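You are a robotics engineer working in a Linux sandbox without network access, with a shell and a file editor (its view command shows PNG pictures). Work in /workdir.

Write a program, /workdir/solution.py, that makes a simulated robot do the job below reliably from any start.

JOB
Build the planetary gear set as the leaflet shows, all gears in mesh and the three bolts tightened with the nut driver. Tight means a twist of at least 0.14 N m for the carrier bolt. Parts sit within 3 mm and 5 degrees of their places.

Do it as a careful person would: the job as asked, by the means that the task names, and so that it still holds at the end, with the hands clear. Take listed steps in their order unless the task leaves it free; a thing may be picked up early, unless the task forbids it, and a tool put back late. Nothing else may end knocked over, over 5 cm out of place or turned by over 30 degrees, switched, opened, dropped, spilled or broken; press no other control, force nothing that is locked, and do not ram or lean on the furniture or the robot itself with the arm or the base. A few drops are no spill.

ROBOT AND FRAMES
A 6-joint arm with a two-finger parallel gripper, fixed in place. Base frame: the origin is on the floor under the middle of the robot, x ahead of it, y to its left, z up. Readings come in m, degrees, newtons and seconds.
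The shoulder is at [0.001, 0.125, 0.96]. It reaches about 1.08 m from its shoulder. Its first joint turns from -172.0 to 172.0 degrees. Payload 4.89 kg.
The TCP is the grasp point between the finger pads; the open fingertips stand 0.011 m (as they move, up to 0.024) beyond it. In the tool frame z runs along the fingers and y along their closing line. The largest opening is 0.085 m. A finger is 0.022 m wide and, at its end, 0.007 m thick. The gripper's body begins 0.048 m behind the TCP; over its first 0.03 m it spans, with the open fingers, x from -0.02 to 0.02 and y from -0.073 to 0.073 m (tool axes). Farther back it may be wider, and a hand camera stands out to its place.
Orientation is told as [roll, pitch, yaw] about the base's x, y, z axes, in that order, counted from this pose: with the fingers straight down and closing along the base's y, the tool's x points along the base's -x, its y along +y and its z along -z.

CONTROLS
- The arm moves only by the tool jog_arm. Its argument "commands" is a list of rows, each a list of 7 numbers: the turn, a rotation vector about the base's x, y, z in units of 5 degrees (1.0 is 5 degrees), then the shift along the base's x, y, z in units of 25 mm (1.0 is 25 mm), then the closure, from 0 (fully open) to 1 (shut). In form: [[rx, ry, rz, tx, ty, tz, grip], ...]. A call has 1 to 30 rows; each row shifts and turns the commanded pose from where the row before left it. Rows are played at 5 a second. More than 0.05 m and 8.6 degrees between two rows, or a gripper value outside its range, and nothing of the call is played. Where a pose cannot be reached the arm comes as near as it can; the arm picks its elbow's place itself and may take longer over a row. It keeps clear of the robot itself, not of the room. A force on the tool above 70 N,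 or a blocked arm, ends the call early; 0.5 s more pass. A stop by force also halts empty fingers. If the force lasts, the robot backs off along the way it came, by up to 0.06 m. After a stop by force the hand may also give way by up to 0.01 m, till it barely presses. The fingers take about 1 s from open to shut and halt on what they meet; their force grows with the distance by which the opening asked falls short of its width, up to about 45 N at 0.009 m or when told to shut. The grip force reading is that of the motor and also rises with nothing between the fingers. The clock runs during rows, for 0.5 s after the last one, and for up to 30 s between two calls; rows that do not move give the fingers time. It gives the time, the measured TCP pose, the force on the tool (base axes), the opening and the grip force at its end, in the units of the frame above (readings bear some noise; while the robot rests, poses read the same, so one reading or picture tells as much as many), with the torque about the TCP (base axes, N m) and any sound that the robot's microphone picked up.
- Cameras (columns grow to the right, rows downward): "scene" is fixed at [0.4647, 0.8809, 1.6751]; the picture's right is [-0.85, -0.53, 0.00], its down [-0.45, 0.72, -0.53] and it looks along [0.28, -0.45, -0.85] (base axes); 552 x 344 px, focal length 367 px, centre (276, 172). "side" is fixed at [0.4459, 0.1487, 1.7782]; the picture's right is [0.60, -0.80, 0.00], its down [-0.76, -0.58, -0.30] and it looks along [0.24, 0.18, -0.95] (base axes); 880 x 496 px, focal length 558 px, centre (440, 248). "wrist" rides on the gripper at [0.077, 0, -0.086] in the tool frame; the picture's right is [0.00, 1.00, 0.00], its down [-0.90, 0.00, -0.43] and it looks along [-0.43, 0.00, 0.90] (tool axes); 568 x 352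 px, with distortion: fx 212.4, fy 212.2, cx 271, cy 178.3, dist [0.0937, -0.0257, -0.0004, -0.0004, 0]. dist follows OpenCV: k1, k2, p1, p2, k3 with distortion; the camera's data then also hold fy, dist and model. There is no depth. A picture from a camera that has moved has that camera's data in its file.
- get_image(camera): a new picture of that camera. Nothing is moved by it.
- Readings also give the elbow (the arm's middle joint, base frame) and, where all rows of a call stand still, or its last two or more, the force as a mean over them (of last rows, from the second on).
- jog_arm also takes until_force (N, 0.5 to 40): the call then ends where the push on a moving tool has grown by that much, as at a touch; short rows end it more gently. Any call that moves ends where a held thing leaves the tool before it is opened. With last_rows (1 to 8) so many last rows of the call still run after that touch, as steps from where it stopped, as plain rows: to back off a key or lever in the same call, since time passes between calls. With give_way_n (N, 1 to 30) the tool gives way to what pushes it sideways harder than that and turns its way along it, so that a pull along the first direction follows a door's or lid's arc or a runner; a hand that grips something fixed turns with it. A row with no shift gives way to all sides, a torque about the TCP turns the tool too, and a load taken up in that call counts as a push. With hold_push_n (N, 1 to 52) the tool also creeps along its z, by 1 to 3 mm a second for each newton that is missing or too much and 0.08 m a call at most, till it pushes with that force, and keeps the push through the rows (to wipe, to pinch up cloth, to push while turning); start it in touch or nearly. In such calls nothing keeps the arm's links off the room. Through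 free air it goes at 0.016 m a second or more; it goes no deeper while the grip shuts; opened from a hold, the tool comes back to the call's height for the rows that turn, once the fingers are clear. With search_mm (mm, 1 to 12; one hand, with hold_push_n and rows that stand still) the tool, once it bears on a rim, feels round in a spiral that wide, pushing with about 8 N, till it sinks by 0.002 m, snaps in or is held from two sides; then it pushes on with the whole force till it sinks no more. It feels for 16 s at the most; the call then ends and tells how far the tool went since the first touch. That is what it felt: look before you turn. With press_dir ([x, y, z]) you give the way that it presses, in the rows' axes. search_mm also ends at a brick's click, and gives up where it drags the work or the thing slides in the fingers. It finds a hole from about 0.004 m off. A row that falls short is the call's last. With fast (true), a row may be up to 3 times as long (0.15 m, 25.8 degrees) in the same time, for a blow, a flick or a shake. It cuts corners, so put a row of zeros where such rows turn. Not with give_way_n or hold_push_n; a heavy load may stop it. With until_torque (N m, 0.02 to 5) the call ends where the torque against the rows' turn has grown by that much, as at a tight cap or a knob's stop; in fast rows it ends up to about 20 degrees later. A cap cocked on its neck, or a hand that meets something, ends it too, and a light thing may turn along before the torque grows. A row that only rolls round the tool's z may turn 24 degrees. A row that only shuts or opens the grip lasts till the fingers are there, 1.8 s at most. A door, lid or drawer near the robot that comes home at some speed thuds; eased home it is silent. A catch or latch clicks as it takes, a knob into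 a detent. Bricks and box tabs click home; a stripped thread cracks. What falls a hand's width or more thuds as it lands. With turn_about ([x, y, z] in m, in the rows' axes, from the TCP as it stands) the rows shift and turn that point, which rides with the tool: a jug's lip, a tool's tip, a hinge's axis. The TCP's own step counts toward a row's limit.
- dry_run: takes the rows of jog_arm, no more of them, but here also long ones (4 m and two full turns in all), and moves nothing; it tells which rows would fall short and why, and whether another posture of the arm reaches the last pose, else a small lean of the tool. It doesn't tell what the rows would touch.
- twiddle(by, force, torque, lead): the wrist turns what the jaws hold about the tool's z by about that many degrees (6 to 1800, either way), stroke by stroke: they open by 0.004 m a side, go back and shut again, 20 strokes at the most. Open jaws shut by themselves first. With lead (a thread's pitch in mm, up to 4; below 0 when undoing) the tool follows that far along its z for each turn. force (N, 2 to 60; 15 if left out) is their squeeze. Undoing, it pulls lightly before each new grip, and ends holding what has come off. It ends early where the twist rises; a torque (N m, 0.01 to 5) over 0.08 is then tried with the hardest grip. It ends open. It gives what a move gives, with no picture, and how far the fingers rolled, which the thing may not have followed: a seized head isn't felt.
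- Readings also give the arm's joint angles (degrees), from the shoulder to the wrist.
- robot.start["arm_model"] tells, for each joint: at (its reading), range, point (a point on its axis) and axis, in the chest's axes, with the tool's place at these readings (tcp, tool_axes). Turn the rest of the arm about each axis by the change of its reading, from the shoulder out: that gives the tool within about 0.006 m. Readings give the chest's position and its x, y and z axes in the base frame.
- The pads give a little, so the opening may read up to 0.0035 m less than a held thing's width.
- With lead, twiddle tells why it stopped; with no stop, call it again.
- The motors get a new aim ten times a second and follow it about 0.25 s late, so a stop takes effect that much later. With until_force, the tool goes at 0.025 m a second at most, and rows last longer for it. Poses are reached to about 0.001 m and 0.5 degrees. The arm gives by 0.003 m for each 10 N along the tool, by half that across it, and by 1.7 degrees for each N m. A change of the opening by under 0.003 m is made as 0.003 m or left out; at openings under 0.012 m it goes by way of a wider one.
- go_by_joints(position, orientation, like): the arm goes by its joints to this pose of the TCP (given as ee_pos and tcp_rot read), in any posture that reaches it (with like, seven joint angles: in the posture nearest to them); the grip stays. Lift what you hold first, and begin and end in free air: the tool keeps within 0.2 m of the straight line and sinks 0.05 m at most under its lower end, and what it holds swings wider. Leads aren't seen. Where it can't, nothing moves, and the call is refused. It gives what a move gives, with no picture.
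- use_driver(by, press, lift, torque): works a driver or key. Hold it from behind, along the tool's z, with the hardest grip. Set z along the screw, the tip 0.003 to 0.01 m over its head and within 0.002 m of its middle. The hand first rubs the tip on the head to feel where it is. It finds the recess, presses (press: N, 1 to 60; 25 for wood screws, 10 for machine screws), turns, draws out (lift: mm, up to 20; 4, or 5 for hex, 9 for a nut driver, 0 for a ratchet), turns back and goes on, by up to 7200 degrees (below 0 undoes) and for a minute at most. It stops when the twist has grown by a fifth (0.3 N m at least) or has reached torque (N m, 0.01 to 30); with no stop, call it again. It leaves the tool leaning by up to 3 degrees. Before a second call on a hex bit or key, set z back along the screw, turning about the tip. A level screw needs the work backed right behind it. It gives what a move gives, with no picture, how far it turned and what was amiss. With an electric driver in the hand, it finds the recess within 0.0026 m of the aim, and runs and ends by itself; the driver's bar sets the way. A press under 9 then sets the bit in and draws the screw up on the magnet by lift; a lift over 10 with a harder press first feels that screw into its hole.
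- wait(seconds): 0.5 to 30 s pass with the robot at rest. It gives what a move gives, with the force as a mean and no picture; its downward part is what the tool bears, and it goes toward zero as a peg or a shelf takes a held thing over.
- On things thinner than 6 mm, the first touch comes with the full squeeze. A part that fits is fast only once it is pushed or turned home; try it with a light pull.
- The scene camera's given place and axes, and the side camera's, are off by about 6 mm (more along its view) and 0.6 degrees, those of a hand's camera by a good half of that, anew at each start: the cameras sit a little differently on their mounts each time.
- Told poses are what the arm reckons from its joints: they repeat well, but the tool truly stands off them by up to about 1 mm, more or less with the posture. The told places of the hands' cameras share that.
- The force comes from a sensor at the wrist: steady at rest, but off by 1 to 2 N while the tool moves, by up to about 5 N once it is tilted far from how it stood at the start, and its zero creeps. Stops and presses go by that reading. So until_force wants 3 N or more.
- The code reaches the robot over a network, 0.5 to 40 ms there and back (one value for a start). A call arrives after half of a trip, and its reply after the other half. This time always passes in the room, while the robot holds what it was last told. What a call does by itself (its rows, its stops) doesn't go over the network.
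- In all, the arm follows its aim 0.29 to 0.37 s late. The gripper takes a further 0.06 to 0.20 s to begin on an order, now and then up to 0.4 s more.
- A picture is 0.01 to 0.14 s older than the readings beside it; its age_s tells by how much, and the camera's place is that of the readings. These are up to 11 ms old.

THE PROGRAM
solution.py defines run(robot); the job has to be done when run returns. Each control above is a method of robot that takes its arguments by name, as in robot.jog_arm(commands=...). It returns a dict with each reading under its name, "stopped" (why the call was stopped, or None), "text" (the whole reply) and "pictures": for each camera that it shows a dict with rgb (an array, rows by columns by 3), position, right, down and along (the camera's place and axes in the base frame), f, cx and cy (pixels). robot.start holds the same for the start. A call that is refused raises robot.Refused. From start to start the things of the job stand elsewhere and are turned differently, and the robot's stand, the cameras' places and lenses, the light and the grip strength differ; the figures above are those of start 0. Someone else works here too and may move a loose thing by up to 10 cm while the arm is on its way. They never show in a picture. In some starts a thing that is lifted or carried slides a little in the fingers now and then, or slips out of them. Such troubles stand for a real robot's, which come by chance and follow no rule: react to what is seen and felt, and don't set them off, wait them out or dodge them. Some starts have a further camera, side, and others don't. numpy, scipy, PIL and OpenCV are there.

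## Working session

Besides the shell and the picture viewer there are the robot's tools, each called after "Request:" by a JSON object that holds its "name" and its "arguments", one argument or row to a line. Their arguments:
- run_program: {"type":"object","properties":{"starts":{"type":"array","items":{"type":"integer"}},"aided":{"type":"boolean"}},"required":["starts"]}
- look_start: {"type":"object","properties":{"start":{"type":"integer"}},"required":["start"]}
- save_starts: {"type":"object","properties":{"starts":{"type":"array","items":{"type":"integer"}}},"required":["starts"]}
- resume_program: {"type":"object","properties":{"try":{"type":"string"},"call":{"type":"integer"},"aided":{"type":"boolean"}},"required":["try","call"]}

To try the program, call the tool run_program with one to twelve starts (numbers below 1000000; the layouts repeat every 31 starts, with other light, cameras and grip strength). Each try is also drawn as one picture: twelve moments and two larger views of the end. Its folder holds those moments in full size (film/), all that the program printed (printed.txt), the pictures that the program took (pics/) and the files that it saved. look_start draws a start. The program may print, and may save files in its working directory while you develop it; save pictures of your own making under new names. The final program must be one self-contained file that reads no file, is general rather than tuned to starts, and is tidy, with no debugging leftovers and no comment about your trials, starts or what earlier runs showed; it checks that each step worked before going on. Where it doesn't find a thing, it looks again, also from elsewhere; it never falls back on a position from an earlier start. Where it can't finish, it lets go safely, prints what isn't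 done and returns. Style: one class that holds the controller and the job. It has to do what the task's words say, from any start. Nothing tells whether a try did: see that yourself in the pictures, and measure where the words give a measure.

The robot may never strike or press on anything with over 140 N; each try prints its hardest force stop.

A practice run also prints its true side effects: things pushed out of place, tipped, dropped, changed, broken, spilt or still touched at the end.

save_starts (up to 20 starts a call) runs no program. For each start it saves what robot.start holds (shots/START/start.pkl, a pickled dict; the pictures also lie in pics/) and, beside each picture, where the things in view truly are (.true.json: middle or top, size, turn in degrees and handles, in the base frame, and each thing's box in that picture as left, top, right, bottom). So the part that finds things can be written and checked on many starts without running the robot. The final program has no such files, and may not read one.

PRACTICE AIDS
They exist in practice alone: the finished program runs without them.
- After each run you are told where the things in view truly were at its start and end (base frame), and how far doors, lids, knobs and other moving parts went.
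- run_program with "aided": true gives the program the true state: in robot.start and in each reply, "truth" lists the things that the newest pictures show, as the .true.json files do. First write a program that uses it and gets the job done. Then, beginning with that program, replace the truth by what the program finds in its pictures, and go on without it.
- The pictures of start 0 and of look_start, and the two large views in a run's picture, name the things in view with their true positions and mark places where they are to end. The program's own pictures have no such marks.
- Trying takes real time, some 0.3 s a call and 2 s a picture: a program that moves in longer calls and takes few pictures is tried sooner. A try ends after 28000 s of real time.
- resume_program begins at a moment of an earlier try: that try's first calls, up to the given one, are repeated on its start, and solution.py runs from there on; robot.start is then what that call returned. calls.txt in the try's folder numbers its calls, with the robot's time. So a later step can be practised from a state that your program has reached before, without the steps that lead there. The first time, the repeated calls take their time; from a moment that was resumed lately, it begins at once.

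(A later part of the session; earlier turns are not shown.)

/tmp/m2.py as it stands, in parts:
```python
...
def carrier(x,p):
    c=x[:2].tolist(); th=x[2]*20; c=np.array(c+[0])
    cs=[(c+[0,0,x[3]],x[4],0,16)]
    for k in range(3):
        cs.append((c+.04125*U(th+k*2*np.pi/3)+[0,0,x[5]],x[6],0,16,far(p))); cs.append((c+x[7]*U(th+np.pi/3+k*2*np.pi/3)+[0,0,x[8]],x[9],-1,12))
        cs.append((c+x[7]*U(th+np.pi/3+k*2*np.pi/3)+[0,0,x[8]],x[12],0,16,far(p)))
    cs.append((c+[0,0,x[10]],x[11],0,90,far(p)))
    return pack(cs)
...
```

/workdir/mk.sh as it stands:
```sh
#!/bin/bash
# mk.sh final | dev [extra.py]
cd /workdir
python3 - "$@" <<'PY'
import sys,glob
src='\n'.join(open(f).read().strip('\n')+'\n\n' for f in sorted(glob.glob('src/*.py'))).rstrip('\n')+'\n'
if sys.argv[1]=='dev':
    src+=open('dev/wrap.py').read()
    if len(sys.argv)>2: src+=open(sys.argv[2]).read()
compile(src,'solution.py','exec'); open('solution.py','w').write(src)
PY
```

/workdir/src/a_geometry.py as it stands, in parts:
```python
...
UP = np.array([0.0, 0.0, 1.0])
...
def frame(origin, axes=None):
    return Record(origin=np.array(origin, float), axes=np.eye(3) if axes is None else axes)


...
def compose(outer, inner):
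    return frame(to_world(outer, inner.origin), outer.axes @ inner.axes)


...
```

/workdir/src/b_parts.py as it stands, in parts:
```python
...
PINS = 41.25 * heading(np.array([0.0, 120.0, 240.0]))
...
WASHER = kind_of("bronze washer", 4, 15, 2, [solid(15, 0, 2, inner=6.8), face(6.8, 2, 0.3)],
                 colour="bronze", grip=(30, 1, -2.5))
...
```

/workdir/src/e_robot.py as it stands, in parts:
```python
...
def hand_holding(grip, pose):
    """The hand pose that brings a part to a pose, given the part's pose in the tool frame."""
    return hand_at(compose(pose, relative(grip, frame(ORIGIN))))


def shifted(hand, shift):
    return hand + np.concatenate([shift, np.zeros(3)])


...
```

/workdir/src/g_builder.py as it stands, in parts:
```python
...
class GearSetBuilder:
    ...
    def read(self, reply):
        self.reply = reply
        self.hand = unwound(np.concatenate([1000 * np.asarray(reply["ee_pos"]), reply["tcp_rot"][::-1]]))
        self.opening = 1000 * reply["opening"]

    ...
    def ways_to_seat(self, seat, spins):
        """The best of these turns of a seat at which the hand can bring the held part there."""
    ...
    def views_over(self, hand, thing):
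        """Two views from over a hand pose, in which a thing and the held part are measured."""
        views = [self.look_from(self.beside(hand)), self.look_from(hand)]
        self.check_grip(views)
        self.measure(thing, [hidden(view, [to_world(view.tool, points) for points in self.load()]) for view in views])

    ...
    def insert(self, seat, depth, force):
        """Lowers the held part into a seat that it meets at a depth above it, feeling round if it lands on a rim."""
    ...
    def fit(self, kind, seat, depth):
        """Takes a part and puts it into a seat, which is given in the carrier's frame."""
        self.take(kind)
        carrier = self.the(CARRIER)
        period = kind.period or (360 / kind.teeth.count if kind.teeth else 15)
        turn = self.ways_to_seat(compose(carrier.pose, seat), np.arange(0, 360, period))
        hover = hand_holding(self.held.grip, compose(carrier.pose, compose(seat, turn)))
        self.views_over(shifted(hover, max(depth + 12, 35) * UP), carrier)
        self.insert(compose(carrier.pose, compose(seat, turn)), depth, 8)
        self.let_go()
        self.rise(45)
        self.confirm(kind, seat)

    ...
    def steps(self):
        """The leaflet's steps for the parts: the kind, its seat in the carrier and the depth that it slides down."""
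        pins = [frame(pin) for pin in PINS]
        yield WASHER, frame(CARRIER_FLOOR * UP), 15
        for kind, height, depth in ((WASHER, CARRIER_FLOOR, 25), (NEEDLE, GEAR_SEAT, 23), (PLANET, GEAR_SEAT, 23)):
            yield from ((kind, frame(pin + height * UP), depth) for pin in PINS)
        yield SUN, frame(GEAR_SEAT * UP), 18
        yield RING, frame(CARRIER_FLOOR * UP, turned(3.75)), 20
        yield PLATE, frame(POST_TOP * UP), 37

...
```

```bash
cd /workdir; cat src/c_vision.py src/d_survey.py
```

```text
# ---------------------------------------------------------------- pictures

def project(view, points):
    """Pixel positions of points of the base frame."""
    local = (points - view.eye) @ view.axes.T
    depth = np.maximum(local[..., 2], 1.0)
    x, y = local[..., 0] / depth, local[..., 1] / depth
    k1, k2, p1, p2, k3 = view.dist
    r2 = np.minimum(x * x + y * y, 3.0)
    gain = 1 + r2 * (k1 + r2 * (k2 + r2 * k3))
    u = x * gain + 2 * p1 * x * y + p2 * (r2 + 2 * x * x)
    v = y * gain + 2 * p2 * x * y + p1 * (r2 + 2 * y * y)
    return np.stack([view.cx + view.fx * u, view.cy + view.fy * v], axis=-1)


def sample(image, pixels, outside=0.0):
    """Interpolated values of an image at pixel positions."""
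    where = [pixels[..., 1], pixels[..., 0]]
    if image.ndim == 2:
        return ndimage.map_coordinates(image, where, order=1, cval=outside)
    return np.stack([sample(image[..., k], pixels, outside) for k in range(image.shape[2])], axis=-1)


def mounted(view, mount):
    """A view whose camera stands at its told place, corrected by the mount's shift and turn."""
    return changed(view, eye=view.told.origin + mount[:3] @ view.told.axes,
                   axes=Rotation.from_rotvec(mount[3:], degrees=True).as_matrix() @ view.told.axes)


def edges_of(image):
    """An image with its grain and a field whose complex values hold twice the angle of its edges."""
    slope = (cv2.Sobel(image, cv2.CV_32F, 1, 0) + 1j * cv2.Sobel(image, cv2.CV_32F, 0, 1)) / 8
    power = (np.abs(slope) ** 2).sum(axis=2)
    grain = float(np.sqrt(np.median(power))) + 0.3
    field = (slope ** 2).sum(axis=2) / (power + (2.5 * grain) ** 2)
    return dict(image=image, grain=grain, edges=field.astype(np.complex64))


def make_view(picture, mount):
    """A picture with its camera, its colour ratios against the green bench and its edges."""
    left, _, right = np.linalg.svd([picture["right"], picture["down"], picture["along"]])
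    image = cv2.GaussianBlur(picture["rgb"].astype(np.float32), (0, 0), 0.7)
    logs = np.log(image + 8)
    red, blue, light = logs[..., 0] - logs[..., 1], logs[..., 2] - logs[..., 1], logs.mean(axis=2)
    green = (red < -0.08) & (blue < 0) & (red + blue < -0.25)
    red, blue = (ratio - (np.median(ratio[green]) if green.any() else -0.25) for ratio in (red, blue))
    view = Record(
        told=frame(1000 * np.asarray(picture["position"]), left @ right),
        fx=picture["f"], fy=picture.get("fy", picture["f"]), cx=picture["cx"], cy=picture["cy"],
        dist=picture.get("dist", np.zeros(5)), red=red, blue=blue, light=light,
        clear=np.pad(np.ones((len(red) - 4, len(red[0]) - 4), np.float32), 2),
        hues=edges_of(np.dstack([25 * light, 100 * red, 60 * blue])), **edges_of(image))
    return mounted(view, mount)


def suited(views, kind):
    """The views with the edges that show a kind best: brass shows by its hue, and shadows have none."""
    return [changed(view, **view.hues) for view in views] if kind.colour == "brass" else views


def hidden(view, solids):
    """A copy of a view in which the outlines of these convex point sets count as unseen."""
    clear = view.clear.copy()
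    for points in solids:
        hull = cv2.convexHull(np.clip(project(view, points), -4000, 4000).round().astype(np.int32))
        cv2.fillConvexPoly(clear, hull, 0.0)
        cv2.polylines(clear, [hull], True, 0.0, 2)
    return changed(view, clear=clear)


def covered(points, eye, shape):
    """Which points the round pieces of a shape hide from an eye, all in the shape's frame."""
    hides = np.zeros(len(points), bool)
    rays = eye - points
    climbs = np.where(np.abs(rays[:, 2]) < 1e-6, 1e-6, rays[:, 2])
    for piece in shape:
        if piece.bottom is None or piece.radius is None:
            continue
        ends = (np.array([[piece.bottom + 0.3], [piece.top - 0.3]]) - points[:, 2]) / climbs
        enter, leave = np.clip(np.sort(ends, axis=0), 0, 1)
        starts, runs = (points - piece.middle)[:, :2], rays[:, :2]
        closest = np.clip(-(starts * runs).sum(axis=1) / ((runs ** 2).sum(axis=1) + 1e-9), enter, leave)
        near, first, last = (np.linalg.norm(starts + share[:, None] * runs, axis=1) for share in (closest, enter, leave))
        hides |= (leave > enter) & (near < piece.radius - 0.4) & (np.maximum(first, last) > piece.inner + 0.4)
    return hides


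def outline(shape, pose, view):
    """The visible edges of a shape: points in its own frame, their pixels and their outward directions."""
    eye = (view.eye - pose.origin) @ pose.axes
    rows = []
    for piece in (piece for piece in shape if piece.weight > 0):
        walled = piece.bottom is not None and piece.radius is not None
        for z, facing in ((piece.top, 1), (piece.bottom, -1))[:1 + walled]:
            points = piece.rim + z * UP
            face_seen = facing * (eye[2] - z) > 0
            wall_seen = ((eye - points) * piece.normals).sum(axis=1) > 0
            weights = np.where(wall_seen != face_seen, 1.0, 0.5 * face_seen) if walled else np.full(len(points), face_seen)
            rows.append((points, np.cross(UP, piece.normals), piece.normals,
                         np.full(len(points), piece.dark), weights * piece.weight))
        if walled:
            heights = np.arange(piece.bottom + 0.5, piece.top, 0.8)[:, None] * UP
            for side in np.outer([1, -1], unit(np.cross(UP, eye - piece.middle))):
                count = len(heights)
                rows.append((piece.middle + piece.radius * side + heights, np.tile(UP, (count, 1)),
                             np.tile(side, (count, 1)), np.zeros(count, bool), np.full(count, piece.weight)))
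    columns = [np.concatenate(column) for column in zip(*rows)]
    keep = (columns[-1] > 0) & ~covered(columns[0], eye, shape)
    points, tangents, normals, dark, weights = (column[keep] for column in columns)
    pixels, ahead, outward = project(view, to_world(pose, [points, points + 0.1 * tangents, points + 0.1 * normals]))
    across = unit(ahead - pixels)[:, ::-1] * [1, -1]
    across *= np.where((across * (outward - pixels)).sum(axis=1) < 0, -1, 1)[:, None]
    return Record(points=points, pixels=pixels, across=across, dark=dark, weights=weights)


def agreement(view, pixels, across, weights):
    """Mean agreement, from -1 to 1, of the picture's edges with model edges at these pixels."""
    height, width = view.clear.shape
    columns = np.clip(pixels[..., 0].round().astype(int), 0, width - 1)
    rows = np.clip(pixels[..., 1].round().astype(int), 0, height - 1)
    seen = view.clear[rows, columns] * weights
    match = (view.edges[rows, columns] * (across[:, 0] - 1j * across[:, 1]) ** 2).real
    return (match * seen).sum(axis=-1) / np.maximum(seen.sum(axis=-1), 0.35 * weights.sum() + 1e-9)


def search(views, shape, guesses, radius, step=1.0):
    """The best of these poses, each shifted level by up to radius."""
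    ticks = np.arange(-int(radius / step), int(radius / step) + 1) * step
    shifts = corners(ticks, ticks, (0,))
    shifts = shifts[np.linalg.norm(shifts, axis=1) <= radius]
    scores = np.zeros((len(guesses), len(shifts)))
    for (row, pose), view in itertools.product(enumerate(guesses), views):
        edges = outline(shape, pose, view)
        pixels = project(view, to_world(pose, edges.points) + shifts[:, None])
        scores[row] += agreement(view, pixels, edges.across, edges.weights)
    row, column = np.unravel_index(scores.argmax(), scores.shape)
    return frame(guesses[row].origin + shifts[column], guesses[row].axes)


def nearest_edges(view, edges, reach):
    """For each model point, the place of the picture's edge across it, and a weight."""
    ticks = np.arange(-reach - 1, reach + 1.01, 0.25)
    lines = edges.pixels[:, None] + ticks[:, None] * edges.across[:, None]
    profile = sample(view.image, lines)
    steps, ticks = profile[:, 6:] - profile[:, :-6], ticks[3:-3]
    strength = np.linalg.norm(steps, axis=2) * (~edges.dark[:, None] | (steps.sum(axis=2) > 0))
    peaks = (strength[:, 1:-1] >= strength[:, :-2]) & (strength[:, 1:-1] > strength[:, 2:])
    merit = peaks * strength[:, 1:-1] * np.exp(-0.5 * (ticks[1:-1] / (0.6 * reach)) ** 2)
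    rows, best = np.arange(len(merit)), merit.argmax(axis=1) + 1
    before, peak, after = (strength[rows, best + k] for k in (-1, 0, 1))
    offsets = ticks[best] + 0.125 * (before - after) / np.minimum(before - 2 * peak + after, -1e-6)
    usable = (merit.max(axis=1) > 0) & (sample(view.clear, lines).min(axis=1) > 0.99)
    weights = usable * edges.weights * np.clip(peak / (6 * view.grain) - 0.3, 0, 1)
    return edges.pixels + (usable * offsets)[:, None] * edges.across, weights


def score_of(views, shape, pose):
    outlines = [outline(shape, pose, view) for view in views]
    return float(np.mean([agreement(view, edges.pixels, edges.across, edges.weights)
                          for view, edges in zip(views, outlines)]))


def refine(views, shape, pose, slack, reaches=(2.5, 2.0, 1.5, 1.5)):
    """Fits a shape to the edges in some views.

    slack says how far the pose may be off: along x, y, z and about x, y, z.
    """
    def posed(change):
        return nudged(pose, change * slack)

    def misses(change):
        moved = posed(change)
        return np.concatenate([((project(view, to_world(moved, edges.points)) - places) * edges.across).sum(axis=1)
                               for view, edges, (places, _) in zip(views, outlines, matches)])

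    change = np.zeros(6)
    for reach in reaches:
        outlines = [outline(shape, posed(change), view) for view in views]
        matches = [nearest_edges(view, edges, reach) for view, edges in zip(views, outlines)]
        trust = np.concatenate([weights for _, weights in matches])
        errors = misses(change)
        slopes = np.stack([(misses(change + 0.01 * row) - errors) / 0.01 for row in np.eye(6)], axis=1)
        step = np.zeros(6)
        for _ in range(4):
            weighted = slopes.T * trust / (1 + ((errors + slopes @ step) / (0.25 * reach)) ** 2)
            step = -np.linalg.solve(weighted @ slopes + np.eye(6), weighted @ errors + change)
        change += step
    return posed(change)


def fit_mount(views, poses, marks):
    """The camera's true mount and a part's pose, from the poses at which it appears in several views."""
    pixels = [project(view, to_world(pose, marks)) for view, pose in zip(views, poses)]
    level = frame(poses[0].origin, turned(spin_of(poses[0])))
    slack = np.array([8, 8, 8, 0.05, 0.05, 5, 4, 4, 5, 0.4, 0.4, 0.4])

    def misses(change):
        points = to_world(nudged(level, (change * slack)[:6]), marks)
        errors = [project(mounted(view, (change * slack)[6:]), points) - seen for view, seen in zip(views, pixels)]
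        return np.concatenate([np.ravel(errors) / 0.5, change])

    change = optimize.least_squares(misses, np.zeros(12), loss="soft_l1").x * slack
    return change[6:], nudged(level, change[:6])


def tooth_phase(views, pose, teeth):
    """The angle of a gear's teeth about its axis, in its own frame, and how clearly they show."""
    angles = np.arange(720) * 0.5
    span = len(angles) // teeth.count
    total, seen = 0j, 1.0
    for view, radius in itertools.product(views, teeth.radii):
        pixels = project(view, to_world(pose, circle(radius, teeth.z, len(angles))))
        clear = ndimage.minimum_filter1d(sample(view.clear, pixels) > 0.99, span, mode="wrap")
        values = sample(view.light, pixels) + 1.5 * sample(view.red, pixels)
        values -= ndimage.uniform_filter1d(values, span, mode="wrap")
        total += (clear * values * np.exp(1j * np.radians(teeth.count * angles))).sum()
        seen += clear.sum()
    return np.degrees(np.angle(total)) / teeth.count, abs(total) / seen

# ---------------------------------------------------------------- the bench from above

def chart_of(low, high, cell):
    """A grid of square cells over a part of the level plane."""
    xs, ys = (np.arange(low[k], high[k], cell, dtype=np.float32) for k in (0, 1))
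    points = np.stack([*np.meshgrid(xs, ys), np.zeros((len(ys), len(xs)), np.float32)], axis=-1)
    return Record(low=np.array(low[:2], float), cell=cell, points=points, size=points.shape[:2])


def cells_of(chart, points):
    """The column and row of the cells in which these points lie."""
    cells = ((np.asarray(points)[..., :2] - chart.low) / chart.cell).round().astype(np.int32)
    return np.clip(cells, 0, np.array(chart.size[::-1], np.int32) - 1)


def look_up(chart, values, points):
    cells = cells_of(chart, points)
    return values[cells[..., 1], cells[..., 0]]


def area_of(chart, points):
    """The cells within the convex outline of some points."""
    return cv2.fillConvexPoly(np.zeros(chart.size, np.uint8), cv2.convexHull(cells_of(chart, points)), 1) > 0


def depth_within(chart, area):
    """The distance of each cell of an area from its border."""
    return chart.cell * cv2.distanceTransform(area.astype(np.uint8), cv2.DIST_L2, 5)


def largest_patch(area):
    labels, count = ndimage.label(area)
    if count == 0:
        return area
    return labels == 1 + np.bincount(labels.ravel())[1:].argmax()


def colours_at(views, chart, height):
    """For each view, the colour ratios and the light of a level plane, and the cells that it sees well."""
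    points = chart.points + np.float32(height * UP)
    for view in views:
        pixels = project(view, points).astype(np.float32)
        layers = cv2.remap(np.dstack([view.red, view.blue, view.light, view.clear]), pixels, None, cv2.INTER_LINEAR)
        seen = (layers[..., 3] > 0.99) & (level_gap(points, view.eye) < 1.4 * (view.eye[2] - height))
        yield layers[..., 0], layers[..., 1], layers[..., 2], seen


def bare_bench(views, chart, height):
    """The cells in which any view sees the bench top itself."""
    bare = np.zeros(chart.size, bool)
    for red, blue, _, seen in colours_at(views, chart, height):
        bare |= seen & (np.hypot(red, blue) < 0.11)
    return largest_patch(depth_within(chart, bare) > 1.5 * chart.cell)


def colour_maps(views, chart, height):
    """Maps, from 0 to 1, of how much each cell shows the colours that the things have."""
    tests = (("steel", 8, lambda red, blue, light: np.minimum(np.hypot(red, blue) / 0.25, (0.55 - red) / 0.15)),
             ("wood", 8, lambda red, blue, light: (red - 0.35) / 0.15),
             ("brass", 12, lambda red, blue, light: (-blue - 0.355 * red) / 0.25),
             ("bronze", 12, lambda red, blue, light: (red - 0.62) / 0.15),
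             ("dark", 12, lambda red, blue, light: -light / 0.8),
             ("blue", 85, lambda red, blue, light: (blue - red - 0.4) / 0.3))
    maps = {}
    for lift, group in itertools.groupby(tests, key=lambda test: test[1]):
        group, count = list(group), np.full(chart.size, 0.01, np.float32)
        for red, blue, light, seen in colours_at(views, chart, height + lift):
            bench = seen & (np.hypot(red, blue) < 0.11)
            light = light - (np.median(light[bench]) if bench.any() else 0)
            count += seen
            for name, _, test in group:
                maps[name] = maps.get(name, 0) + seen * np.clip(test(red, blue, light), 0, 1)
        for name, _, _ in group:
            maps[name] = (maps[name] / count).astype(np.float32)
    return maps


def likely_spots(chart, colour, band, count):
    """The places where a colour fills a band of radii and not what lies round that band."""
    ticks = np.arange(-int((band[1] + 10) / chart.cell), int((band[1] + 10) / chart.cell) + 1) * chart.cell
    radii = np.hypot(*np.meshgrid(ticks, ticks))
    inside = (radii >= band[0]) & (radii <= band[1])
    around = (radii >= band[0] - 20) & (radii <= band[1] + 10) & (np.abs(radii - np.clip(radii, *band)) > 4)
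    response = cv2.filter2D(colour, -1, (inside / inside.sum() - around / around.sum()).astype(np.float32))
    spots = []
    while len(spots) < count and response.max() > 0.06:
        spots.append(chart.points[np.unravel_index(response.argmax(), chart.size)].astype(float))
        response[level_gap(chart.points, spots[-1]) < band[1] + 8] = 0
    return spots


def best_views(views, point, count=4):
    """Those of the views that show a point from nearest by."""
    showing = [view for view in views if sample(view.clear, project(view, point + circle(12, count=6))).min() > 0.99]
    return sorted(showing, key=lambda view: np.linalg.norm(view.eye - point))[:count]


def recognise(views, kind, shape, guesses, radius):
    """The thing of a kind that fits the views best near some guessed poses."""
    views = suited(views, kind)
    pose = search(views, shape, guesses, radius, max(1.25, radius / 12))
    lean = 8 if 45 < lean_of(pose) < 135 else 0
    pose = refine(views, shape, pose, (3, 3, 1.5, lean, lean, 8 if kind.period or lean else 0))
    return Record(kind=kind, shape=shape, pose=pose, score=score_of(views, shape, pose), checked=False)


def floor_at(spot, bench, things):
    """The height of the level surface on which a small thing at this spot rests."""
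    for thing in things:
        local = relative(thing.pose, frame(spot)).origin
        if thing.kind is BLOCK and abs(local[0]) < 106 and abs(local[1]) < 56:
            return bench + (PEG_TOP if level_gap(PEGS, local).min() < 11 else BLOCK_TOP)
        if thing.kind is CARRIER and level_gap(local, ORIGIN) < CARRIER.radius:
            return bench + CARRIER_FLOOR
    return bench


def find_block(views, chart, wood, bench):
    patch = largest_patch(wood > 0.5)
    if patch.sum() * chart.cell ** 2 < 8000:
        return []
    middle, size, angle = cv2.minAreaRect(chart.points[patch][:, :2].astype(np.float32))
    spot = np.array([*middle, bench])
    guesses = [frame(spot, turned(angle + 90 * (size[0] < size[1]) + turn)) for turn in (0, 180)]
    return [recognise(best_views(views, spot), BLOCK, BLOCK.shape, guesses, 8)]


def find_things(views, chart, bench, fitted):
    """The things on the bench, other than the parts that are fitted to the carrier."""
    wanted = {kind.name: kind.count - sum(part.kind is kind for part in fitted) for kind in KINDS}
    maps = colour_maps(views, chart, bench)
    maps["brass"] = np.maximum(maps["brass"], 0.6 * maps["steel"])
    things = find_block(views, chart, maps["wood"], bench)
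    for group in ((CARRIER, RING, PLATE), (DRIVER,), (SUN, PLANET, THRUST), (WASHER,), (NEEDLE, BOLT)):
        count, candidates = sum(wanted[kind.name] for kind in group), []
        for kind in (kind for kind in group if wanted[kind.name]):
            for spot in likely_spots(chart, maps[kind.colour], kind.band, count + 4):
                spot[2] = floor_at(spot, bench, things)
                near = best_views(views, spot + kind.height / 2 * UP)
                if near:
                    shape, guesses = kind.shape, resting_poses(kind, spot)
                    if kind is CARRIER and fitted:
                        shape, guesses = assembly_shape(fitted), [frame(spot, turned(spin)) for spin in range(0, 360, 6)]
                    candidates.append(recognise(near, kind, shape, guesses, 8))
        for thing in sorted(candidates, key=lambda thing: -thing.score):
            known = sum(other.kind is thing.kind for other in things)
            spare = thing.kind.colour == "brass"
            if thing.score > 0.2 and known < wanted[thing.kind.name] + spare and not any(overlap(thing, other) for other in things):
                things.append(thing)
                gaps = level_gap(chart.points, middle_of(thing))
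                reach = STAND_RADIUS if thing.kind is DRIVER else thing.kind.radius + 5
                for colour in maps.values():
                    colour[(gaps < reach) & (gaps > thing.kind.band[0] - 8)] = 0
    return things


def overlap(thing, other):
    """Whether two things would take up the same room."""
    gap = level_gap(middle_of(thing), middle_of(other))
    if other.kind is BLOCK:
        return thing.kind.radius > 20 and gap < BLOCK.radius
    if other.kind is RING and gap + thing.kind.radius < RING.band[0]:
        return False
    return gap < 0.85 * (thing.kind.radius + other.kind.radius)
```

```bash
cd /workdir; cat src/e_robot.py src/f_grasps.py; cat dev/wrap.py; cat dev/off.py
```

```text
# ---------------------------------------------------------------- the arm and the room that it needs

SHOULDER = np.array([60.0, 0.0, 960.0])
UPPER_ARM, FOREARM, WRIST_OFFSET, WRIST_LINK, TOOL_LENGTH, LINK_RADIUS = 425.0, 392.0, 134.0, 100.0, 242.0, 58.0
FULL_OPENING, PAD_WIDTH = 85.0, 22.0
MARGINS = (2, 4, 8, 14, 22)


def arm_at(hand):
    """How far the arm is stretched at a hand pose, the angles of its end joints and the middles of its links."""
    tool = hand_frame(hand)
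    wrist = tool.origin - TOOL_LENGTH * tool.axes[:, 2]
    swing = bearing(wrist - SHOULDER) - np.degrees(np.arcsin(WRIST_OFFSET / max(level_gap(wrist, SHOULDER), WRIST_OFFSET)))
    side = heading(swing + 90)
    link = unit(np.cross(tool.axes[:, 2], side))
    end = wrist - WRIST_LINK * link - WRIST_OFFSET * side
    span = np.linalg.norm(end - SHOULDER)
    inward = unit(SHOULDER - end)
    bend = np.arccos(np.clip((FOREARM ** 2 + span ** 2 - UPPER_ARM ** 2) / (2 * FOREARM * span), -1, 1))
    forearm = np.cos(bend) * inward + np.sin(bend) * np.cross(side, inward)
    links = np.vstack([np.linspace(wrist, wrist - WRIST_LINK * link, 3), end + 0.5 * WRIST_OFFSET * side,
                       np.linspace(end, end + 250 * forearm, 6), wrist + 50 * tool.axes[:, 2]])
    return Record(span=span, swing=swing, twist=bearing(-link @ tool.axes * [1, -1, 1]), links=links)


def reachable(hand, reserve=4.0):
    arm = arm_at(hand)
    return 230 < arm.span < UPPER_ARM + FOREARM - reserve and abs(arm.twist) < 172 - 2 * reserve and abs(arm.swing) < 165


def unwound(hand):
    """The same hand pose, with the yaw at which the last joint takes it."""
    arm = arm_at(hand)
    yaw = arm.swing - arm.twist
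    return np.array([*hand[:3], yaw + wrap(hand[3] - yaw), *hand[4:]])


def hand_at(pose):
    """The hand pose of a tool frame."""
    angles = Rotation.from_matrix(pose.axes @ FINGERS_DOWN).as_euler("xyz", degrees=True)
    return unwound(np.concatenate([pose.origin, angles[::-1]]))


def hand_holding(grip, pose):
    """The hand pose that brings a part to a pose, given the part's pose in the tool frame."""
    return hand_at(compose(pose, relative(grip, frame(ORIGIN))))


def shifted(hand, shift):
    return hand + np.concatenate([shift, np.zeros(3)])


def fingertip(opening):
    """How far the fingertips stand beyond the TCP; they swing on an arc."""
    return float(np.interp(opening, [0, 13, 26, 38, 51, 68, 85], [23.8, 24.1, 23.6, 22.5, 20.6, 16.7, 10.9]))


def loft(first, second, counts):
    """Points that fill the body between two rectangles, each given as (x from, x to, y from, y to, z)."""
    layers = np.linspace(first, second, counts[2])
    return np.vstack([corners(np.linspace(*row[:2], counts[0]), np.linspace(*row[2:4], counts[1]), row[4:]) for row in layers])


@functools.lru_cache(maxsize=None)
def gripper(opening):
    """The fingers and the rest of the hand as convex sets of points in the tool frame."""
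    tip, half = fingertip(opening), opening / 2
    knuckle = (-15, 15, half, half + 23, tip - 40)
    joint = (-21, 21, max(half - 12, 0), half + 35, tip - 58)
    finger = [loft((-11, 11, half, half + 7, tip), (-11, 11, half, half + 8, tip - 40), (6, 3, 9)),
              loft((-8, 8, half + 1, half + 11, tip - 8), knuckle, (4, 3, 7))]
    linkage = [loft(knuckle, joint, (4, 4, 3)), loft(joint, (-21, 21, 0, half + 35, -78), (4, 6, 4))]
    sides = np.array([[1, 1, 1], [1, -1, 1]])
    return Record(
        fingers=[side * points for side in sides for points in finger],
        linkage=[side * points for side in sides for points in linkage],
        body=np.vstack([*(circle(41, z, 20) for z in range(-85, -190, -13)),
                        loft((-54, -35, -20, 20, -83), (-54, -35, -20, 20, -128), (2, 4, 4)),
                        loft((62, 90, -14, 14, -80), (72, 100, -14, 14, -115), (3, 3, 4))]))


def relief_of(chart, surroundings, things):
    """The heights of everything on the bench, widened by each of the margins and by the arm's radius."""
    patches = []
    for thing in things:
        pieces = [piece for piece in thing.shape if piece.bottom is not None]
        for piece, points in zip(pieces, bodies(pieces, thing.pose)):
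            rims = [points] + ([to_world(thing.pose, piece.middle + circle(piece.inner))] if piece.inner > 30 else [])
            patches.append((points[:, 2].max(), [cv2.convexHull(cells_of(chart, rim)) for rim in rims]))
    heights = surroundings.copy()
    for top, rims in sorted(patches, key=lambda patch: patch[0]):
        cv2.fillPoly(heights, rims, float(top))
    heights = np.maximum(heights, surroundings)
    sizes = [2 * int(margin / chart.cell) + 1 for margin in (*MARGINS, LINK_RADIUS)]
    return Record(chart=chart, layers=[cv2.dilate(heights, cv2.getStructuringElement(cv2.MORPH_ELLIPSE, (size, size)))
                                       for size in sizes])


def lift_needed(relief, hand, opening, level, load=()):
    """How far a hand, with the points of its load, has to rise to keep the margin of this level."""
    tool, parts = hand_frame(hand), gripper(round(opening))
    groups = [(to_world(tool, np.vstack([*parts.fingers, *load])), level),
              (to_world(tool, np.vstack([*parts.linkage, parts.body])) - 4 * UP, min(level + 2, len(MARGINS) - 1)),
              (arm_at(hand).links - LINK_RADIUS * UP, -1)]
    return max((look_up(relief.chart, relief.layers[layer], points) - points[:, 2]).max() for points, layer in groups)


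def margin_at(relief, hand, opening):
    """The widest margin that a hand keeps on its way down to a pose, or 0 if it can't get there."""
    margin = 0
    if reachable(hand) and reachable(shifted(hand, 60 * UP)):
        for level, width in enumerate(MARGINS[:-1]):
            if lift_needed(relief, hand, opening, level) > 0:
                break
            margin = width
    return margin


def pad_chord(drop, pitch):
    """Where a level line, at a height above a pad's lowest corner, enters and leaves the pad."""
    tilt = np.radians(max(abs(pitch), 1e-3))
    behind = drop * np.tan(tilt)
    return -behind, min(drop / np.tan(tilt), PAD_WIDTH / np.cos(tilt) - behind)


def pinching(point, drop, width, yaw, pitch):
    """The hand pose at which the pads meet on a point, with their lowest corners a drop below it."""
    side = 1 if pitch >= 0 else -1
    corner = point - drop * UP + side * np.mean(pad_chord(drop, pitch)) * heading(yaw)
    origin = corner - turned(yaw, pitch) @ FINGERS_DOWN @ [-side * PAD_WIDTH / 2, 0, fingertip(width)]
    return unwound(np.array([*origin, yaw, pitch, 0.0]))


def path_between(start, goal, height_needed):
    """Hand poses that lead from one to another over everything in between, or None."""
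    middle = (start + goal) / 2
    inward = unit((SHOULDER - middle[:3]) * [1, 1, 0])
    for bulge in (0, 60, 140, 240):
        length = level_gap(start, goal) + 2 * bulge
        shares = np.linspace(0, 1, 2 + int(max(length / 30, np.linalg.norm(goal[3:] - start[3:]) / 7.5)))[:, None]
        path = start + shares * (goal - start)
        path[:, :3] += bulge * np.sin(np.pi * shares) * inward
        heights = np.array([max(hand[2], height_needed(hand)) for hand in path])
        steps = np.abs(np.arange(len(path))[:, None] - np.arange(len(path)))
        path[:, 2] = (heights - 15 * np.maximum(steps - 1, 0)).max(axis=1)
        twists = [arm_at(hand).twist for hand in path]
        if all(reachable(hand, 0) for hand in path) and np.abs(np.diff(twists)).max() < 90:
            return path
    return None

# ---------------------------------------------------------------- ways to take a part

FIT, RAISE, MOVE = "fit", "raise", "move"


def grasp_of(thing, purpose, cost, point, drop, yaw, pitch, width=None):
    """A way to take a thing: to fit it, to raise it upright or only to move it to a better place."""
    width = width or thing.kind.grip[0]
    hand = pinching(point, drop, width, yaw, pitch)
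    cost += 0.02 * abs(wrap(yaw - bearing(point - SHOULDER))) + 0.5 * (pitch < 0)
    return Record(purpose=purpose, cost=cost, point=point, hand=hand, width=width)


def upright_grasps(thing, floor):
    kind, spin = thing.kind, spin_of(thing.pose)
    _, contact, tips = kind.grip
    point = to_world(thing.pose, contact * UP)
    drop = min(contact - tips, point[2] - floor - 0.3)
    for yaw in spin + 90 + np.arange(0, 360, 12):
        if kind is RING:
            yield from (grasp_of(thing, purpose, cost, point + 66.5 * heading(yaw + turn), drop, yaw, pitch)
                        for turn in (90, -90) for purpose, cost, pitch in ((FIT, 0, 0), (MOVE, 200, 20), (MOVE, 200, -20)))
            continue
        for pitch in (0, 8, -8, 16, -16, 25, -25, 33, -33, 40, -40, 46):
            direct = abs(pitch) < (20 if kind is WASHER else 1)
            yield grasp_of(thing, FIT if direct else MOVE, abs(pitch) + 200 * (not direct), point,
                           drop if direct else min(drop + 2, point[2] - floor - 1, contact - 6.5 * (kind is PLATE)), yaw, pitch)


def inverted_grasps(thing, floor):
    point = to_world(thing.pose, 21 * UP)
    for yaw, pitch in itertools.product(np.arange(0, 360, 12), (0, 15, -15, 30, -30, 42)):
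        yield grasp_of(thing, MOVE, 200 + abs(pitch), point, point[2] - floor - 1, yaw, pitch)


def side_grasps(thing, floor):
    kind, ends = thing.kind, [thing.pose]
    if kind is NEEDLE:
        ends.append(compose(thing.pose, frame(kind.height * UP, turned(pitch=180))))
    for pose in ends:
        yaw = bearing(pose.axes[:, 2])
        depth = min(to_world(pose, kind.side_grip * UP)[2] - floor - 1, kind.radius - 1)
        ways = [(RAISE, 160 - pitch, 0, pitch) for pitch in (60, 53, 46)]
        ways += [(MOVE, 200 + abs(pitch) + abs(wrap(turn, 180)), turn, pitch)
                 for turn in (0, 15, -15, 30, -30, 180, 165, 195, 150, 210) for pitch in (0, 15, -15, 28, -28, 38, -38, 45)]
        for (purpose, cost, turn, pitch), drop in itertools.product(ways, (depth, depth - 2)):
            behind, ahead = pad_chord(drop, pitch)
            point = to_world(pose, (kind.side_grip + (ahead - behind) / 2 - 0.2 * abs(wrap(turn, 180))) * UP)
            grasp = grasp_of(thing, purpose, cost + 3 * (depth - drop), point, drop, yaw + turn, pitch)
            yield changed(grasp, pose=pose)
        for turn, pitch in itertools.product((90, 100, 80, -90, -100, -80), (0, 15, -15, 28, -28, 38, -38, 45)):
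            yield grasp_of(thing, MOVE, 250 + abs(pitch) + 2 * abs(abs(turn) - 90), middle_of(thing), depth,
                           yaw + turn, pitch, kind.height)


def best_grasp(thing, floor, relief):
    """The cheapest way to take a thing that keeps clear of all else, or None."""
    lean = lean_of(thing.pose)
    ways = upright_grasps if lean < 45 else side_grasps if lean < 135 else inverted_grasps
    best = None
    for grasp in sorted(ways(thing, floor), key=lambda grasp: grasp.cost):
        if best and grasp.cost >= best.cost:
            break
        for play, penalty in ((12, 0), (6, 8)):
            margin = margin_at(relief, grasp.hand, grasp.width + play)
            cost = grasp.cost + penalty + {2: 12, 4: 5, 8: 1, 14: 0}.get(margin, np.inf)
            if cost < (best.cost if best else np.inf):
                best = Record(**{"pose": thing.pose, **vars(grasp), "cost": cost, "opening": grasp.width + play})
    return best

# ================= development wrapper (not part of the final file)
import pickle, time, traceback, os
np.set_printoptions(precision=2,suppress=True,linewidth=200)
LOG=open('log.txt','w')
def log(*a): print(*a,file=LOG,flush=True)
TN={'planet carrier':'carrier','bronze thrust washer':'bronze washer','carrier bolt':'bolt'}
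def ov(view,shape,pose,n=240,label='',half=None,dots=True):
    e=outline(shape,pose,view); uv=e.pixels
    if len(uv)==0: uv=project(view,pose.origin[None])
    c=(uv.min(0)+uv.max(0))/2; half=half or max((uv.max(0)-uv.min(0)).max()*0.75,22)
    k=n/2/half; M=np.array([[1/k,0,c[0]-half],[0,1/k,c[1]-half]])
    a=cv2.warpAffine(view.image[:,:,::-1].copy(),M,(n,n),flags=cv2.INTER_CUBIC|cv2.WARP_INVERSE_MAP)
    a=(255*(np.clip(a,0,255)/255.)**0.7).astype(np.uint8)
    if dots:
        for q,ok in list(zip((uv-c+half)*k,sample(view.clear,uv)))[::2]:
            if ok>.5: cv2.circle(a,tuple(np.round(q).astype(int)),1,(255,0,255),-1)
    cv2.putText(a,label,(3,12),0,.4,(0,255,255),1)
    return a
class Proxy:
    def __init__(s,robot): s._r=robot; s.start=robot.start; s.Refused=robot.Refused; s.n=0; s.truth=robot.start.get('truth'); s.pics=[]
    def __getattr__(s,name):
        f=getattr(s._r,name)
        def g(**k):
            r=f(**k); s.n+=1
            if name=='get_image':
                s.truth=r.get('truth'); s.pics.append((s.n,r['pictures'],s.state,s.truth)); return r
            s.state={a:r[a] for a in ('ee_pos','tcp_rot','opening') if a in r}
            o={a:b for a,b in k.items() if a!='commands'}
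            extra=r['text'].split('chest axes')[-1].split('\n',1)[-1][:400].replace('\n',' | ') if name!='jog_arm' else ''
            log('   #%d %s %s %s t=%.0f'%(s.n,name[:3],len(k.get('commands',[])),o or '',r['time']),np.array(r['ee_pos'])*1000,np.array(r['tcp_rot'][::-1]),'F',r['contact_force'],'M',r['moment'],'op %.1f'%(r['opening']*1000),r['grasp_force'],(r['stopped'] or '')[:160],r.get('sound') or '','REACH' if 'out of reach' in r['text'] else '',extra)
            return r
        return g
class Dev(GearSetBuilder):
    def __init__(s,robot):
        s.ims=[]; s.t0=time.time(); super().__init__(Proxy(robot)); s.robot.state=robot.start
    def true(s,kind,pose):
        T=[t for t in s.robot.truth or [] if TN.get(t['name'],t['name'])==kind.name]
        if not T: return ''
        m=to_world(pose,kind.height/2*UP); t=min(T,key=lambda t:np.linalg.norm(np.array(t['centre'])*1000-m))
        per=kind.period or (360/kind.teeth.count if kind.teeth else 0)
        return 'TRUE d=%s tilt %s %s'%(m-np.array(t['centre'])*1000,t['tilt'],'dyaw %.1f'%wrap(spin_of(pose)-t['yaw'],per) if per else '')
    def take_stock(s,views):
        super().take_stock(views)
        log('STOCK #%d'%s.robot.n,len(views),'views;','; '.join('%s %.2f %s L%.0f'%(t.kind.name,t.score,middle_of(t).round().astype(int),lean_of(t.pose)) for t in s.things))
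        h=s.relief().layers[0]; cv2.imwrite('relief%d.png'%s.robot.n,cv2.applyColorMap(np.clip(np.sqrt(np.maximum(h-s.bench,0))*18,0,255).astype(np.uint8),cv2.COLORMAP_INFERNO).T.swapaxes(0,2).transpose(1,0,2)[::-1,::-1])
    def calibrate(s,v):
        super().calibrate(v); log('CALIBRATED',s.mount,s.bench)
    def measure(s,thing,views):
        old=middle_of(thing)
        try: super().measure(thing,views)
        finally:
            s.ims.append(ov(views[-1],thing.shape,thing.pose,label='#%d %s %.2f'%(s.robot.n,thing.kind.name[:8],thing.score)))
        log('MEASURE #%d'%s.robot.n,thing.kind.name,'%.2f'%thing.score,middle_of(thing),'moved',middle_of(thing)-old,'lean %.1f spin %.1f'%(lean_of(thing.pose),spin_of(thing.pose)),s.true(thing.kind,thing.pose))
    def pick(s,thing,g):
        log('PICK #%d'%s.robot.n,thing.kind.name,g.purpose,'cost %.1f'%g.cost,g.hand,g.opening); super().pick(thing,g)
    def check_grip(s,views):
        old=s.held.grip
        try: super().check_grip(views)
        finally:
            if s.held:
                new=s.held.grip; k=s.held.kind; w=compose(views[-1].tool,new)
                log('GRIP #%d'%s.robot.n,k.name,new.origin,'change',new.origin-old.origin,Rotation.from_matrix(new.axes@old.axes.T).as_rotvec(degrees=True),'score %.2f'%score_of(suited(views[-1:],k),k.shape,w),s.true(k,w))
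                s.ims.append(ov(views[-1],k.shape,w,label='#%d held'%s.robot.n))
    def look(s):
        s.view=super().look(); return s.view
    def confirm(s,kind,seat):
        try: super().confirm(kind,seat)
        finally:
            w=compose(s.the(CARRIER).pose,seat)
            s.ims.append(ov(s.view,kind.shape,w,label='#%d seated?'%s.robot.n,half=max(45,kind.radius*2.2)))
            log('CONFIRM #%d'%s.robot.n,kind.name,len(s.fitted),s.true(kind,w),'real %.0fs'%(time.time()-s.t0))
        s.checkpoint()
    def checkpoint(s):
        st={k:v for k,v in vars(s).items() if k not in('robot','ims','view','reply','t0')}
        st['things']=[(t.kind.name,{a:b for a,b in vars(t).items() if a not in('kind','shape')}) for t in s.things]
        st['fitted']=[(p.kind.name,p.seat) for p in s.fitted]
        st['chart']=(s.chart.low,s.chart.low+np.array(s.chart.size[::-1])*s.chart.cell-0.01,s.chart.cell)
        if s.held: return
        pickle.dump(st,open('ck%d.pkl'%s.robot.n,'wb'))
    def restore(s,path):
        st=pickle.load(open(path,'rb')); K={k.name:k for k in KINDS}; vars(s).update(st)
        s.robot.n=int(path.split('ck')[-1][:-4]); s.chart=chart_of(*st['chart'])
        s.fitted=[Record(kind=K[n],seat=p) for n,p in st['fitted']]
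        s.things=[Record(kind=K[n],shape=assembly_shape(s.fitted) if n=='carrier' else K[n].shape,**d) for n,d in st['things']]
    def finish_log(s):
        ims=s.ims
        for i in range(0,len(ims),28):
            part=ims[i:i+28]
            while len(part)%7: part.append(part[0]*0)
            cv2.imwrite('sheet%d.png'%(i//28),np.vstack([np.hstack(part[j:j+7]) for j in range(0,len(part),7)]))
        pickle.dump([(n,{c:{a:b for a,b in p.items() if a!='rgb'} for c,p in ps.items()},st,tr) for n,ps,st,tr in s.robot.pics]+[s.mount],open('pics.pkl','wb'))
def run(robot):
    d=Dev(robot)
    try: main(d)
    except Exception:
        log(traceback.format_exc()); print(traceback.format_exc()[-300:])
    finally:
        log('END real %.0fs cpu %.0fs'%(time.time()-d.t0,time.process_time())); d.finish_log()
def main(d): d.build()
import sys,glob,pickle
import numpy as np, cv2
G={}
def load_src(parts=('a','b','c')):
    for f in sorted(glob.glob('/workdir/src/*.py')):
        if f.split('/')[-1][0] in parts: exec(compile(open(f).read(),f,'exec'),G)
    return G
def hand_of(st):
    r,p,y=st['tcp_rot']; return np.r_[np.array(st['ee_pos'])*1000,y,p,r]
def view_of(pic,st,mount=np.zeros(6)):
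    v=G['make_view'](pic,mount)
    if 'dist' in pic:
        h=G['hand_frame'](hand_of(st)); v=G['hidden'](v,[G['to_world'](h,s) for s in G['gripper_solids'](st['opening']*1000)])
    return v
def overlay(view,shape,pose,n=400,half=None,label=''):
    e=G['outline'](shape,pose,view); uv=e.pixels; c=(uv.min(0)+uv.max(0))/2; half=half or max((uv.max(0)-uv.min(0)).max()*0.7,20)
    k=n/2/half; M=np.array([[1/k,0,c[0]-half],[0,1/k,c[1]-half]])
    im=view.image[:,:,::-1].copy(); im[view.clear<.5]=im[view.clear<.5]*0.7+[40,0,0]
    a=cv2.warpAffine(im,M,(n,n),flags=cv2.INTER_CUBIC|cv2.WARP_INVERSE_MAP)
    a=(255*(np.clip(a,0,255)/255.)**0.7).astype(np.uint8)
    for q in (uv-c+half)*k: cv2.circle(a,tuple(np.round(q).astype(int)),1,(255,0,255),-1)
    cv2.putText(a,label,(3,14),0,.45,(0,255,255),1)
    return a
def sheet(ims,cols,path='/tmp/a.png'):
    ims=list(ims)
    while len(ims)%cols: ims.append(ims[0]*0)
    cv2.imwrite(path,np.vstack([np.hstack(ims[i:i+cols]) for i in range(0,len(ims),cols)]))
```

View /workdir/runs/010_start3/sheet0.png

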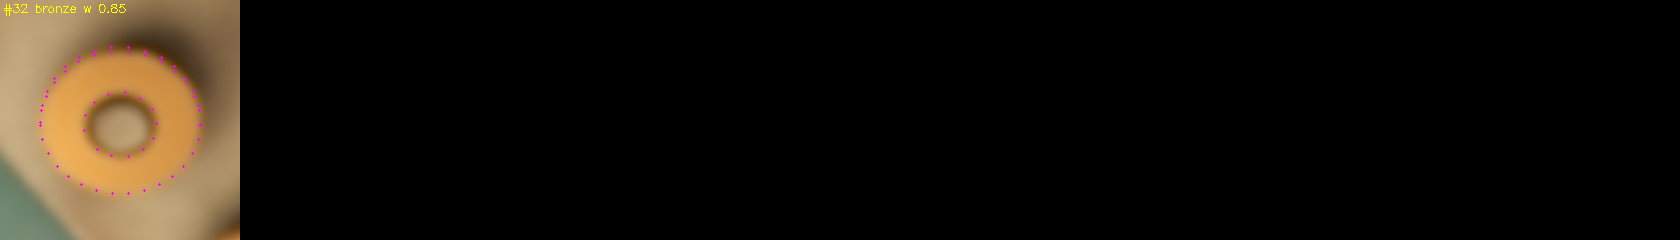

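```bash
cd /workdir; ls runs/010_start3 runs/010_start3/* | head -60; ls runs
```

```text
runs/010_start3/calls.txt
runs/010_start3/film.png
runs/010_start3/log.txt
runs/010_start3/pics.pkl
runs/010_start3/printed.txt
runs/010_start3/relief15.png
runs/010_start3/relief27.png
runs/010_start3/sheet0.png
runs/010_start3/solution.py

runs/010_start3:
calls.txt
film
film.png
log.txt
pics
pics.pkl
printed.txt
relief15.png
relief27.png
sheet0.png
solution.py

runs/010_start3/film:
00_0s.png
01_5s.png
02_12s.png
03_21s.png
04_29s.png
05_37s.png
06_49s.png
07_56s.png
08_64s.png
09_70s.png
10_76s.png
11_79s.png

runs/010_start3/pics:
000_scene.json
000_scene.png
000_side.json
000_side.png
000_wrist.json
000_wrist.png
004_wrist.json
004_wrist.png
006_wrist.json
006_wrist.png
009_wrist.json
009_wrist.png
011_wrist.json
011_wrist.png
014_wrist.json
014_wrist.png
016_wrist.json
016_wrist.png
019_wrist.json
019_wrist.png
022_wrist.json
022_wrist.png
003_start0
004_start0
005_start0
006_start18
008_start1
008_start10
008_start12
008_start14
008_start19
008_start21
008_start28
008_start31
008_start4
008_start6
009_start0
010_start3
```

View /workdir/runs/010_start3/relief27.png

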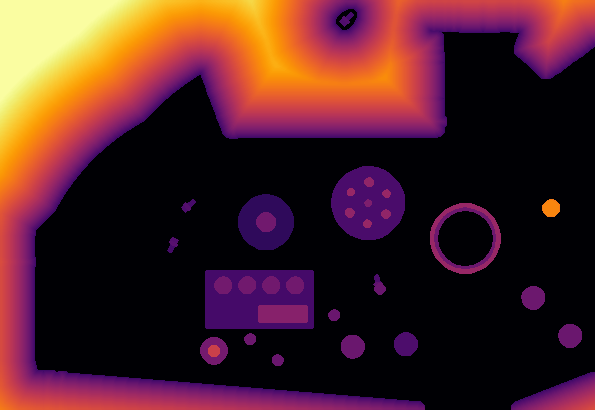

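View /workdir/start0/pics/000_side.png

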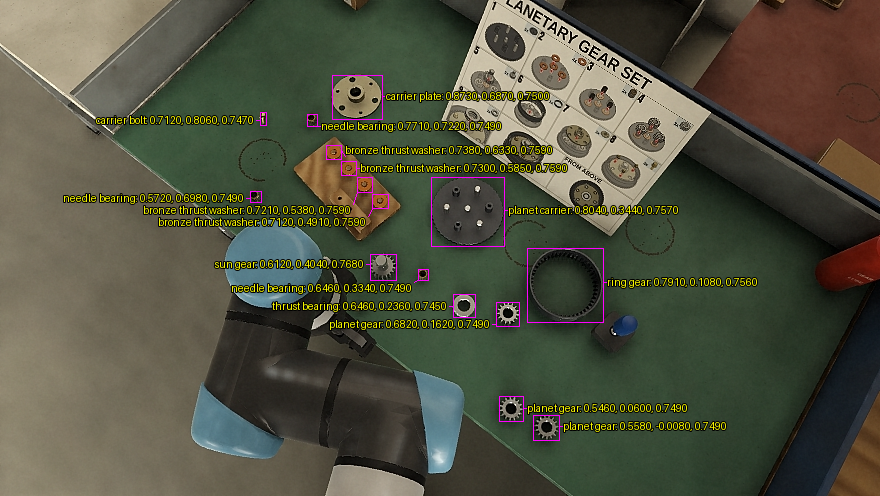

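```bash
cd /workdir; python3 - <<'E'
import re
p='src/g_builder.py'; s=open(p).read()
s=s.replace('''        period = kind.period or (360 / kind.teeth.count if kind.teeth else 15)
        turn = self.ways_to_seat(compose(carrier.pose, seat), np.arange(0, 360, period))
        hover = hand_holding(self.held.grip, compose(carrier.pose, compose(seat, turn)))
        self.views_over(shifted(hover, max(depth + 12, 35) * UP), carrier)
        self.insert(compose(carrier.pose, compose(seat, turn)), depth, 8)
''','''        period = kind.period or (360 / kind.teeth.count if kind.teeth else 15)
        drop = 5.0 if kind is WASHER else 0.0
        goal = frame(seat.origin + drop * UP, seat.axes)
        goal = compose(goal, self.ways_to_seat(compose(carrier.pose, goal), np.arange(0, 360, period)))
        hover = hand_holding(self.held.grip, compose(carrier.pose, goal))
        self.views_over(shifted(hover, max(depth + 12, 35) * UP), carrier)
        self.insert(compose(carrier.pose, goal), depth - drop, 8)
''')
s=s.replace("        pins = [frame(pin) for pin in PINS]\n","")
open(p,'w').write(s)
E
./mk.sh dev
```

```text
(no output)
```

Request:
{"name": "run_program", "arguments": {
  "starts": [3],
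  "aided": true
}}

```text
start 3: the program ran to its end; ended at 78 s after 37 calls; force stops 0; side effects: gs washer3 is still touched; picture: runs/011_start3/film.png
truly, at the start (base frame, m): planet carrier middle [0.783, 0.262, 0.757], turned 178.0 degrees; bronze thrust washer middle [0.618, 0.552, 0.759], turned -90.0 degrees; bronze thrust washer middle [0.618, 0.504, 0.759], turned -90.0 degrees; bronze thrust washer middle [0.618, 0.456, 0.759], turned -90.0 degrees; bronze thrust washer middle [0.618, 0.408, 0.759], turned -90.0 degrees; needle bearing middle [0.558, 0.329, 0.749], turned -16.0 degrees; planet gear middle [0.593, -0.068, 0.749], turned 86.0 degrees; needle bearing middle [0.511, 0.498, 0.749], turned 105.0 degrees; planet gear middle [0.496, 0.294, 0.749], turned -22.0 degrees; needle bearing middle [0.469, 0.443, 0.749], turned 78.0 degrees; planet gear middle [0.517, -0.142, 0.749], turned 116.0 degrees; sun gear middle [0.484, 0.573, 0.768], turned 33.0 degrees; ring gear middle [0.716, 0.068, 0.756], turned -39.0 degrees; carrier plate middle [0.744, 0.467, 0.75], turned 18.0 degrees; thrust bearing middle [0.5, 0.187, 0.745], turned -69.0 degrees; carrier bolt middle [0.777, 0.621, 0.747], turned 134.0 degrees
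truly, at the end (base frame, m): planet carrier middle [0.783, 0.262, 0.757], turned 178.0 degrees; bronze thrust washer middle [0.618, 0.552, 0.759], turned -90.0 degrees; bronze thrust washer middle [0.618, 0.504, 0.759], turned -90.0 degrees; bronze thrust washer middle [0.618, 0.456, 0.759], turned -90.0 degrees; bronze thrust washer middle [0.617, 0.409, 0.774], turned -90.0 degrees; needle bearing middle [0.558, 0.329, 0.749], turned -16.0 degrees; planet gear middle [0.593, -0.068, 0.749], turned 86.0 degrees; needle bearing middle [0.511, 0.498, 0.749], turned 105.0 degrees; planet gear middle [0.496, 0.294, 0.749], turned -22.0 degrees; needle bearing middle [0.469, 0.443, 0.749], turned 78.0 degrees; planet gear middle [0.517, -0.142, 0.749], turned 116.0 degrees; sun gear middle [0.484, 0.573, 0.768], turned 33.0 degrees; ring gear middle [0.716, 0.068, 0.756], turned -39.0 degrees; carrier plate middle [0.744, 0.467, 0.75], turned 18.0 degrees; thrust bearing middle [0.5, 0.187, 0.745], turned -69.0 degrees; carrier bolt middle [0.777, 0.621, 0.747], turned 134.0 degrees
eriod)))
                         ~~~~~~~~~~~~~~~~~^^^^^^^^^^^^^^^^^^^^^^^^^^^^^^^^^^^^^^^^^^^^^^^^^^^^^^^^
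  File "solution.py", line 1158, in ways_to_seat
    raise RuntimeError(f"the hand has no room to seat the {self.held.kind.name}")
RuntimeError: the hand has no room to seat the bronze washer
```

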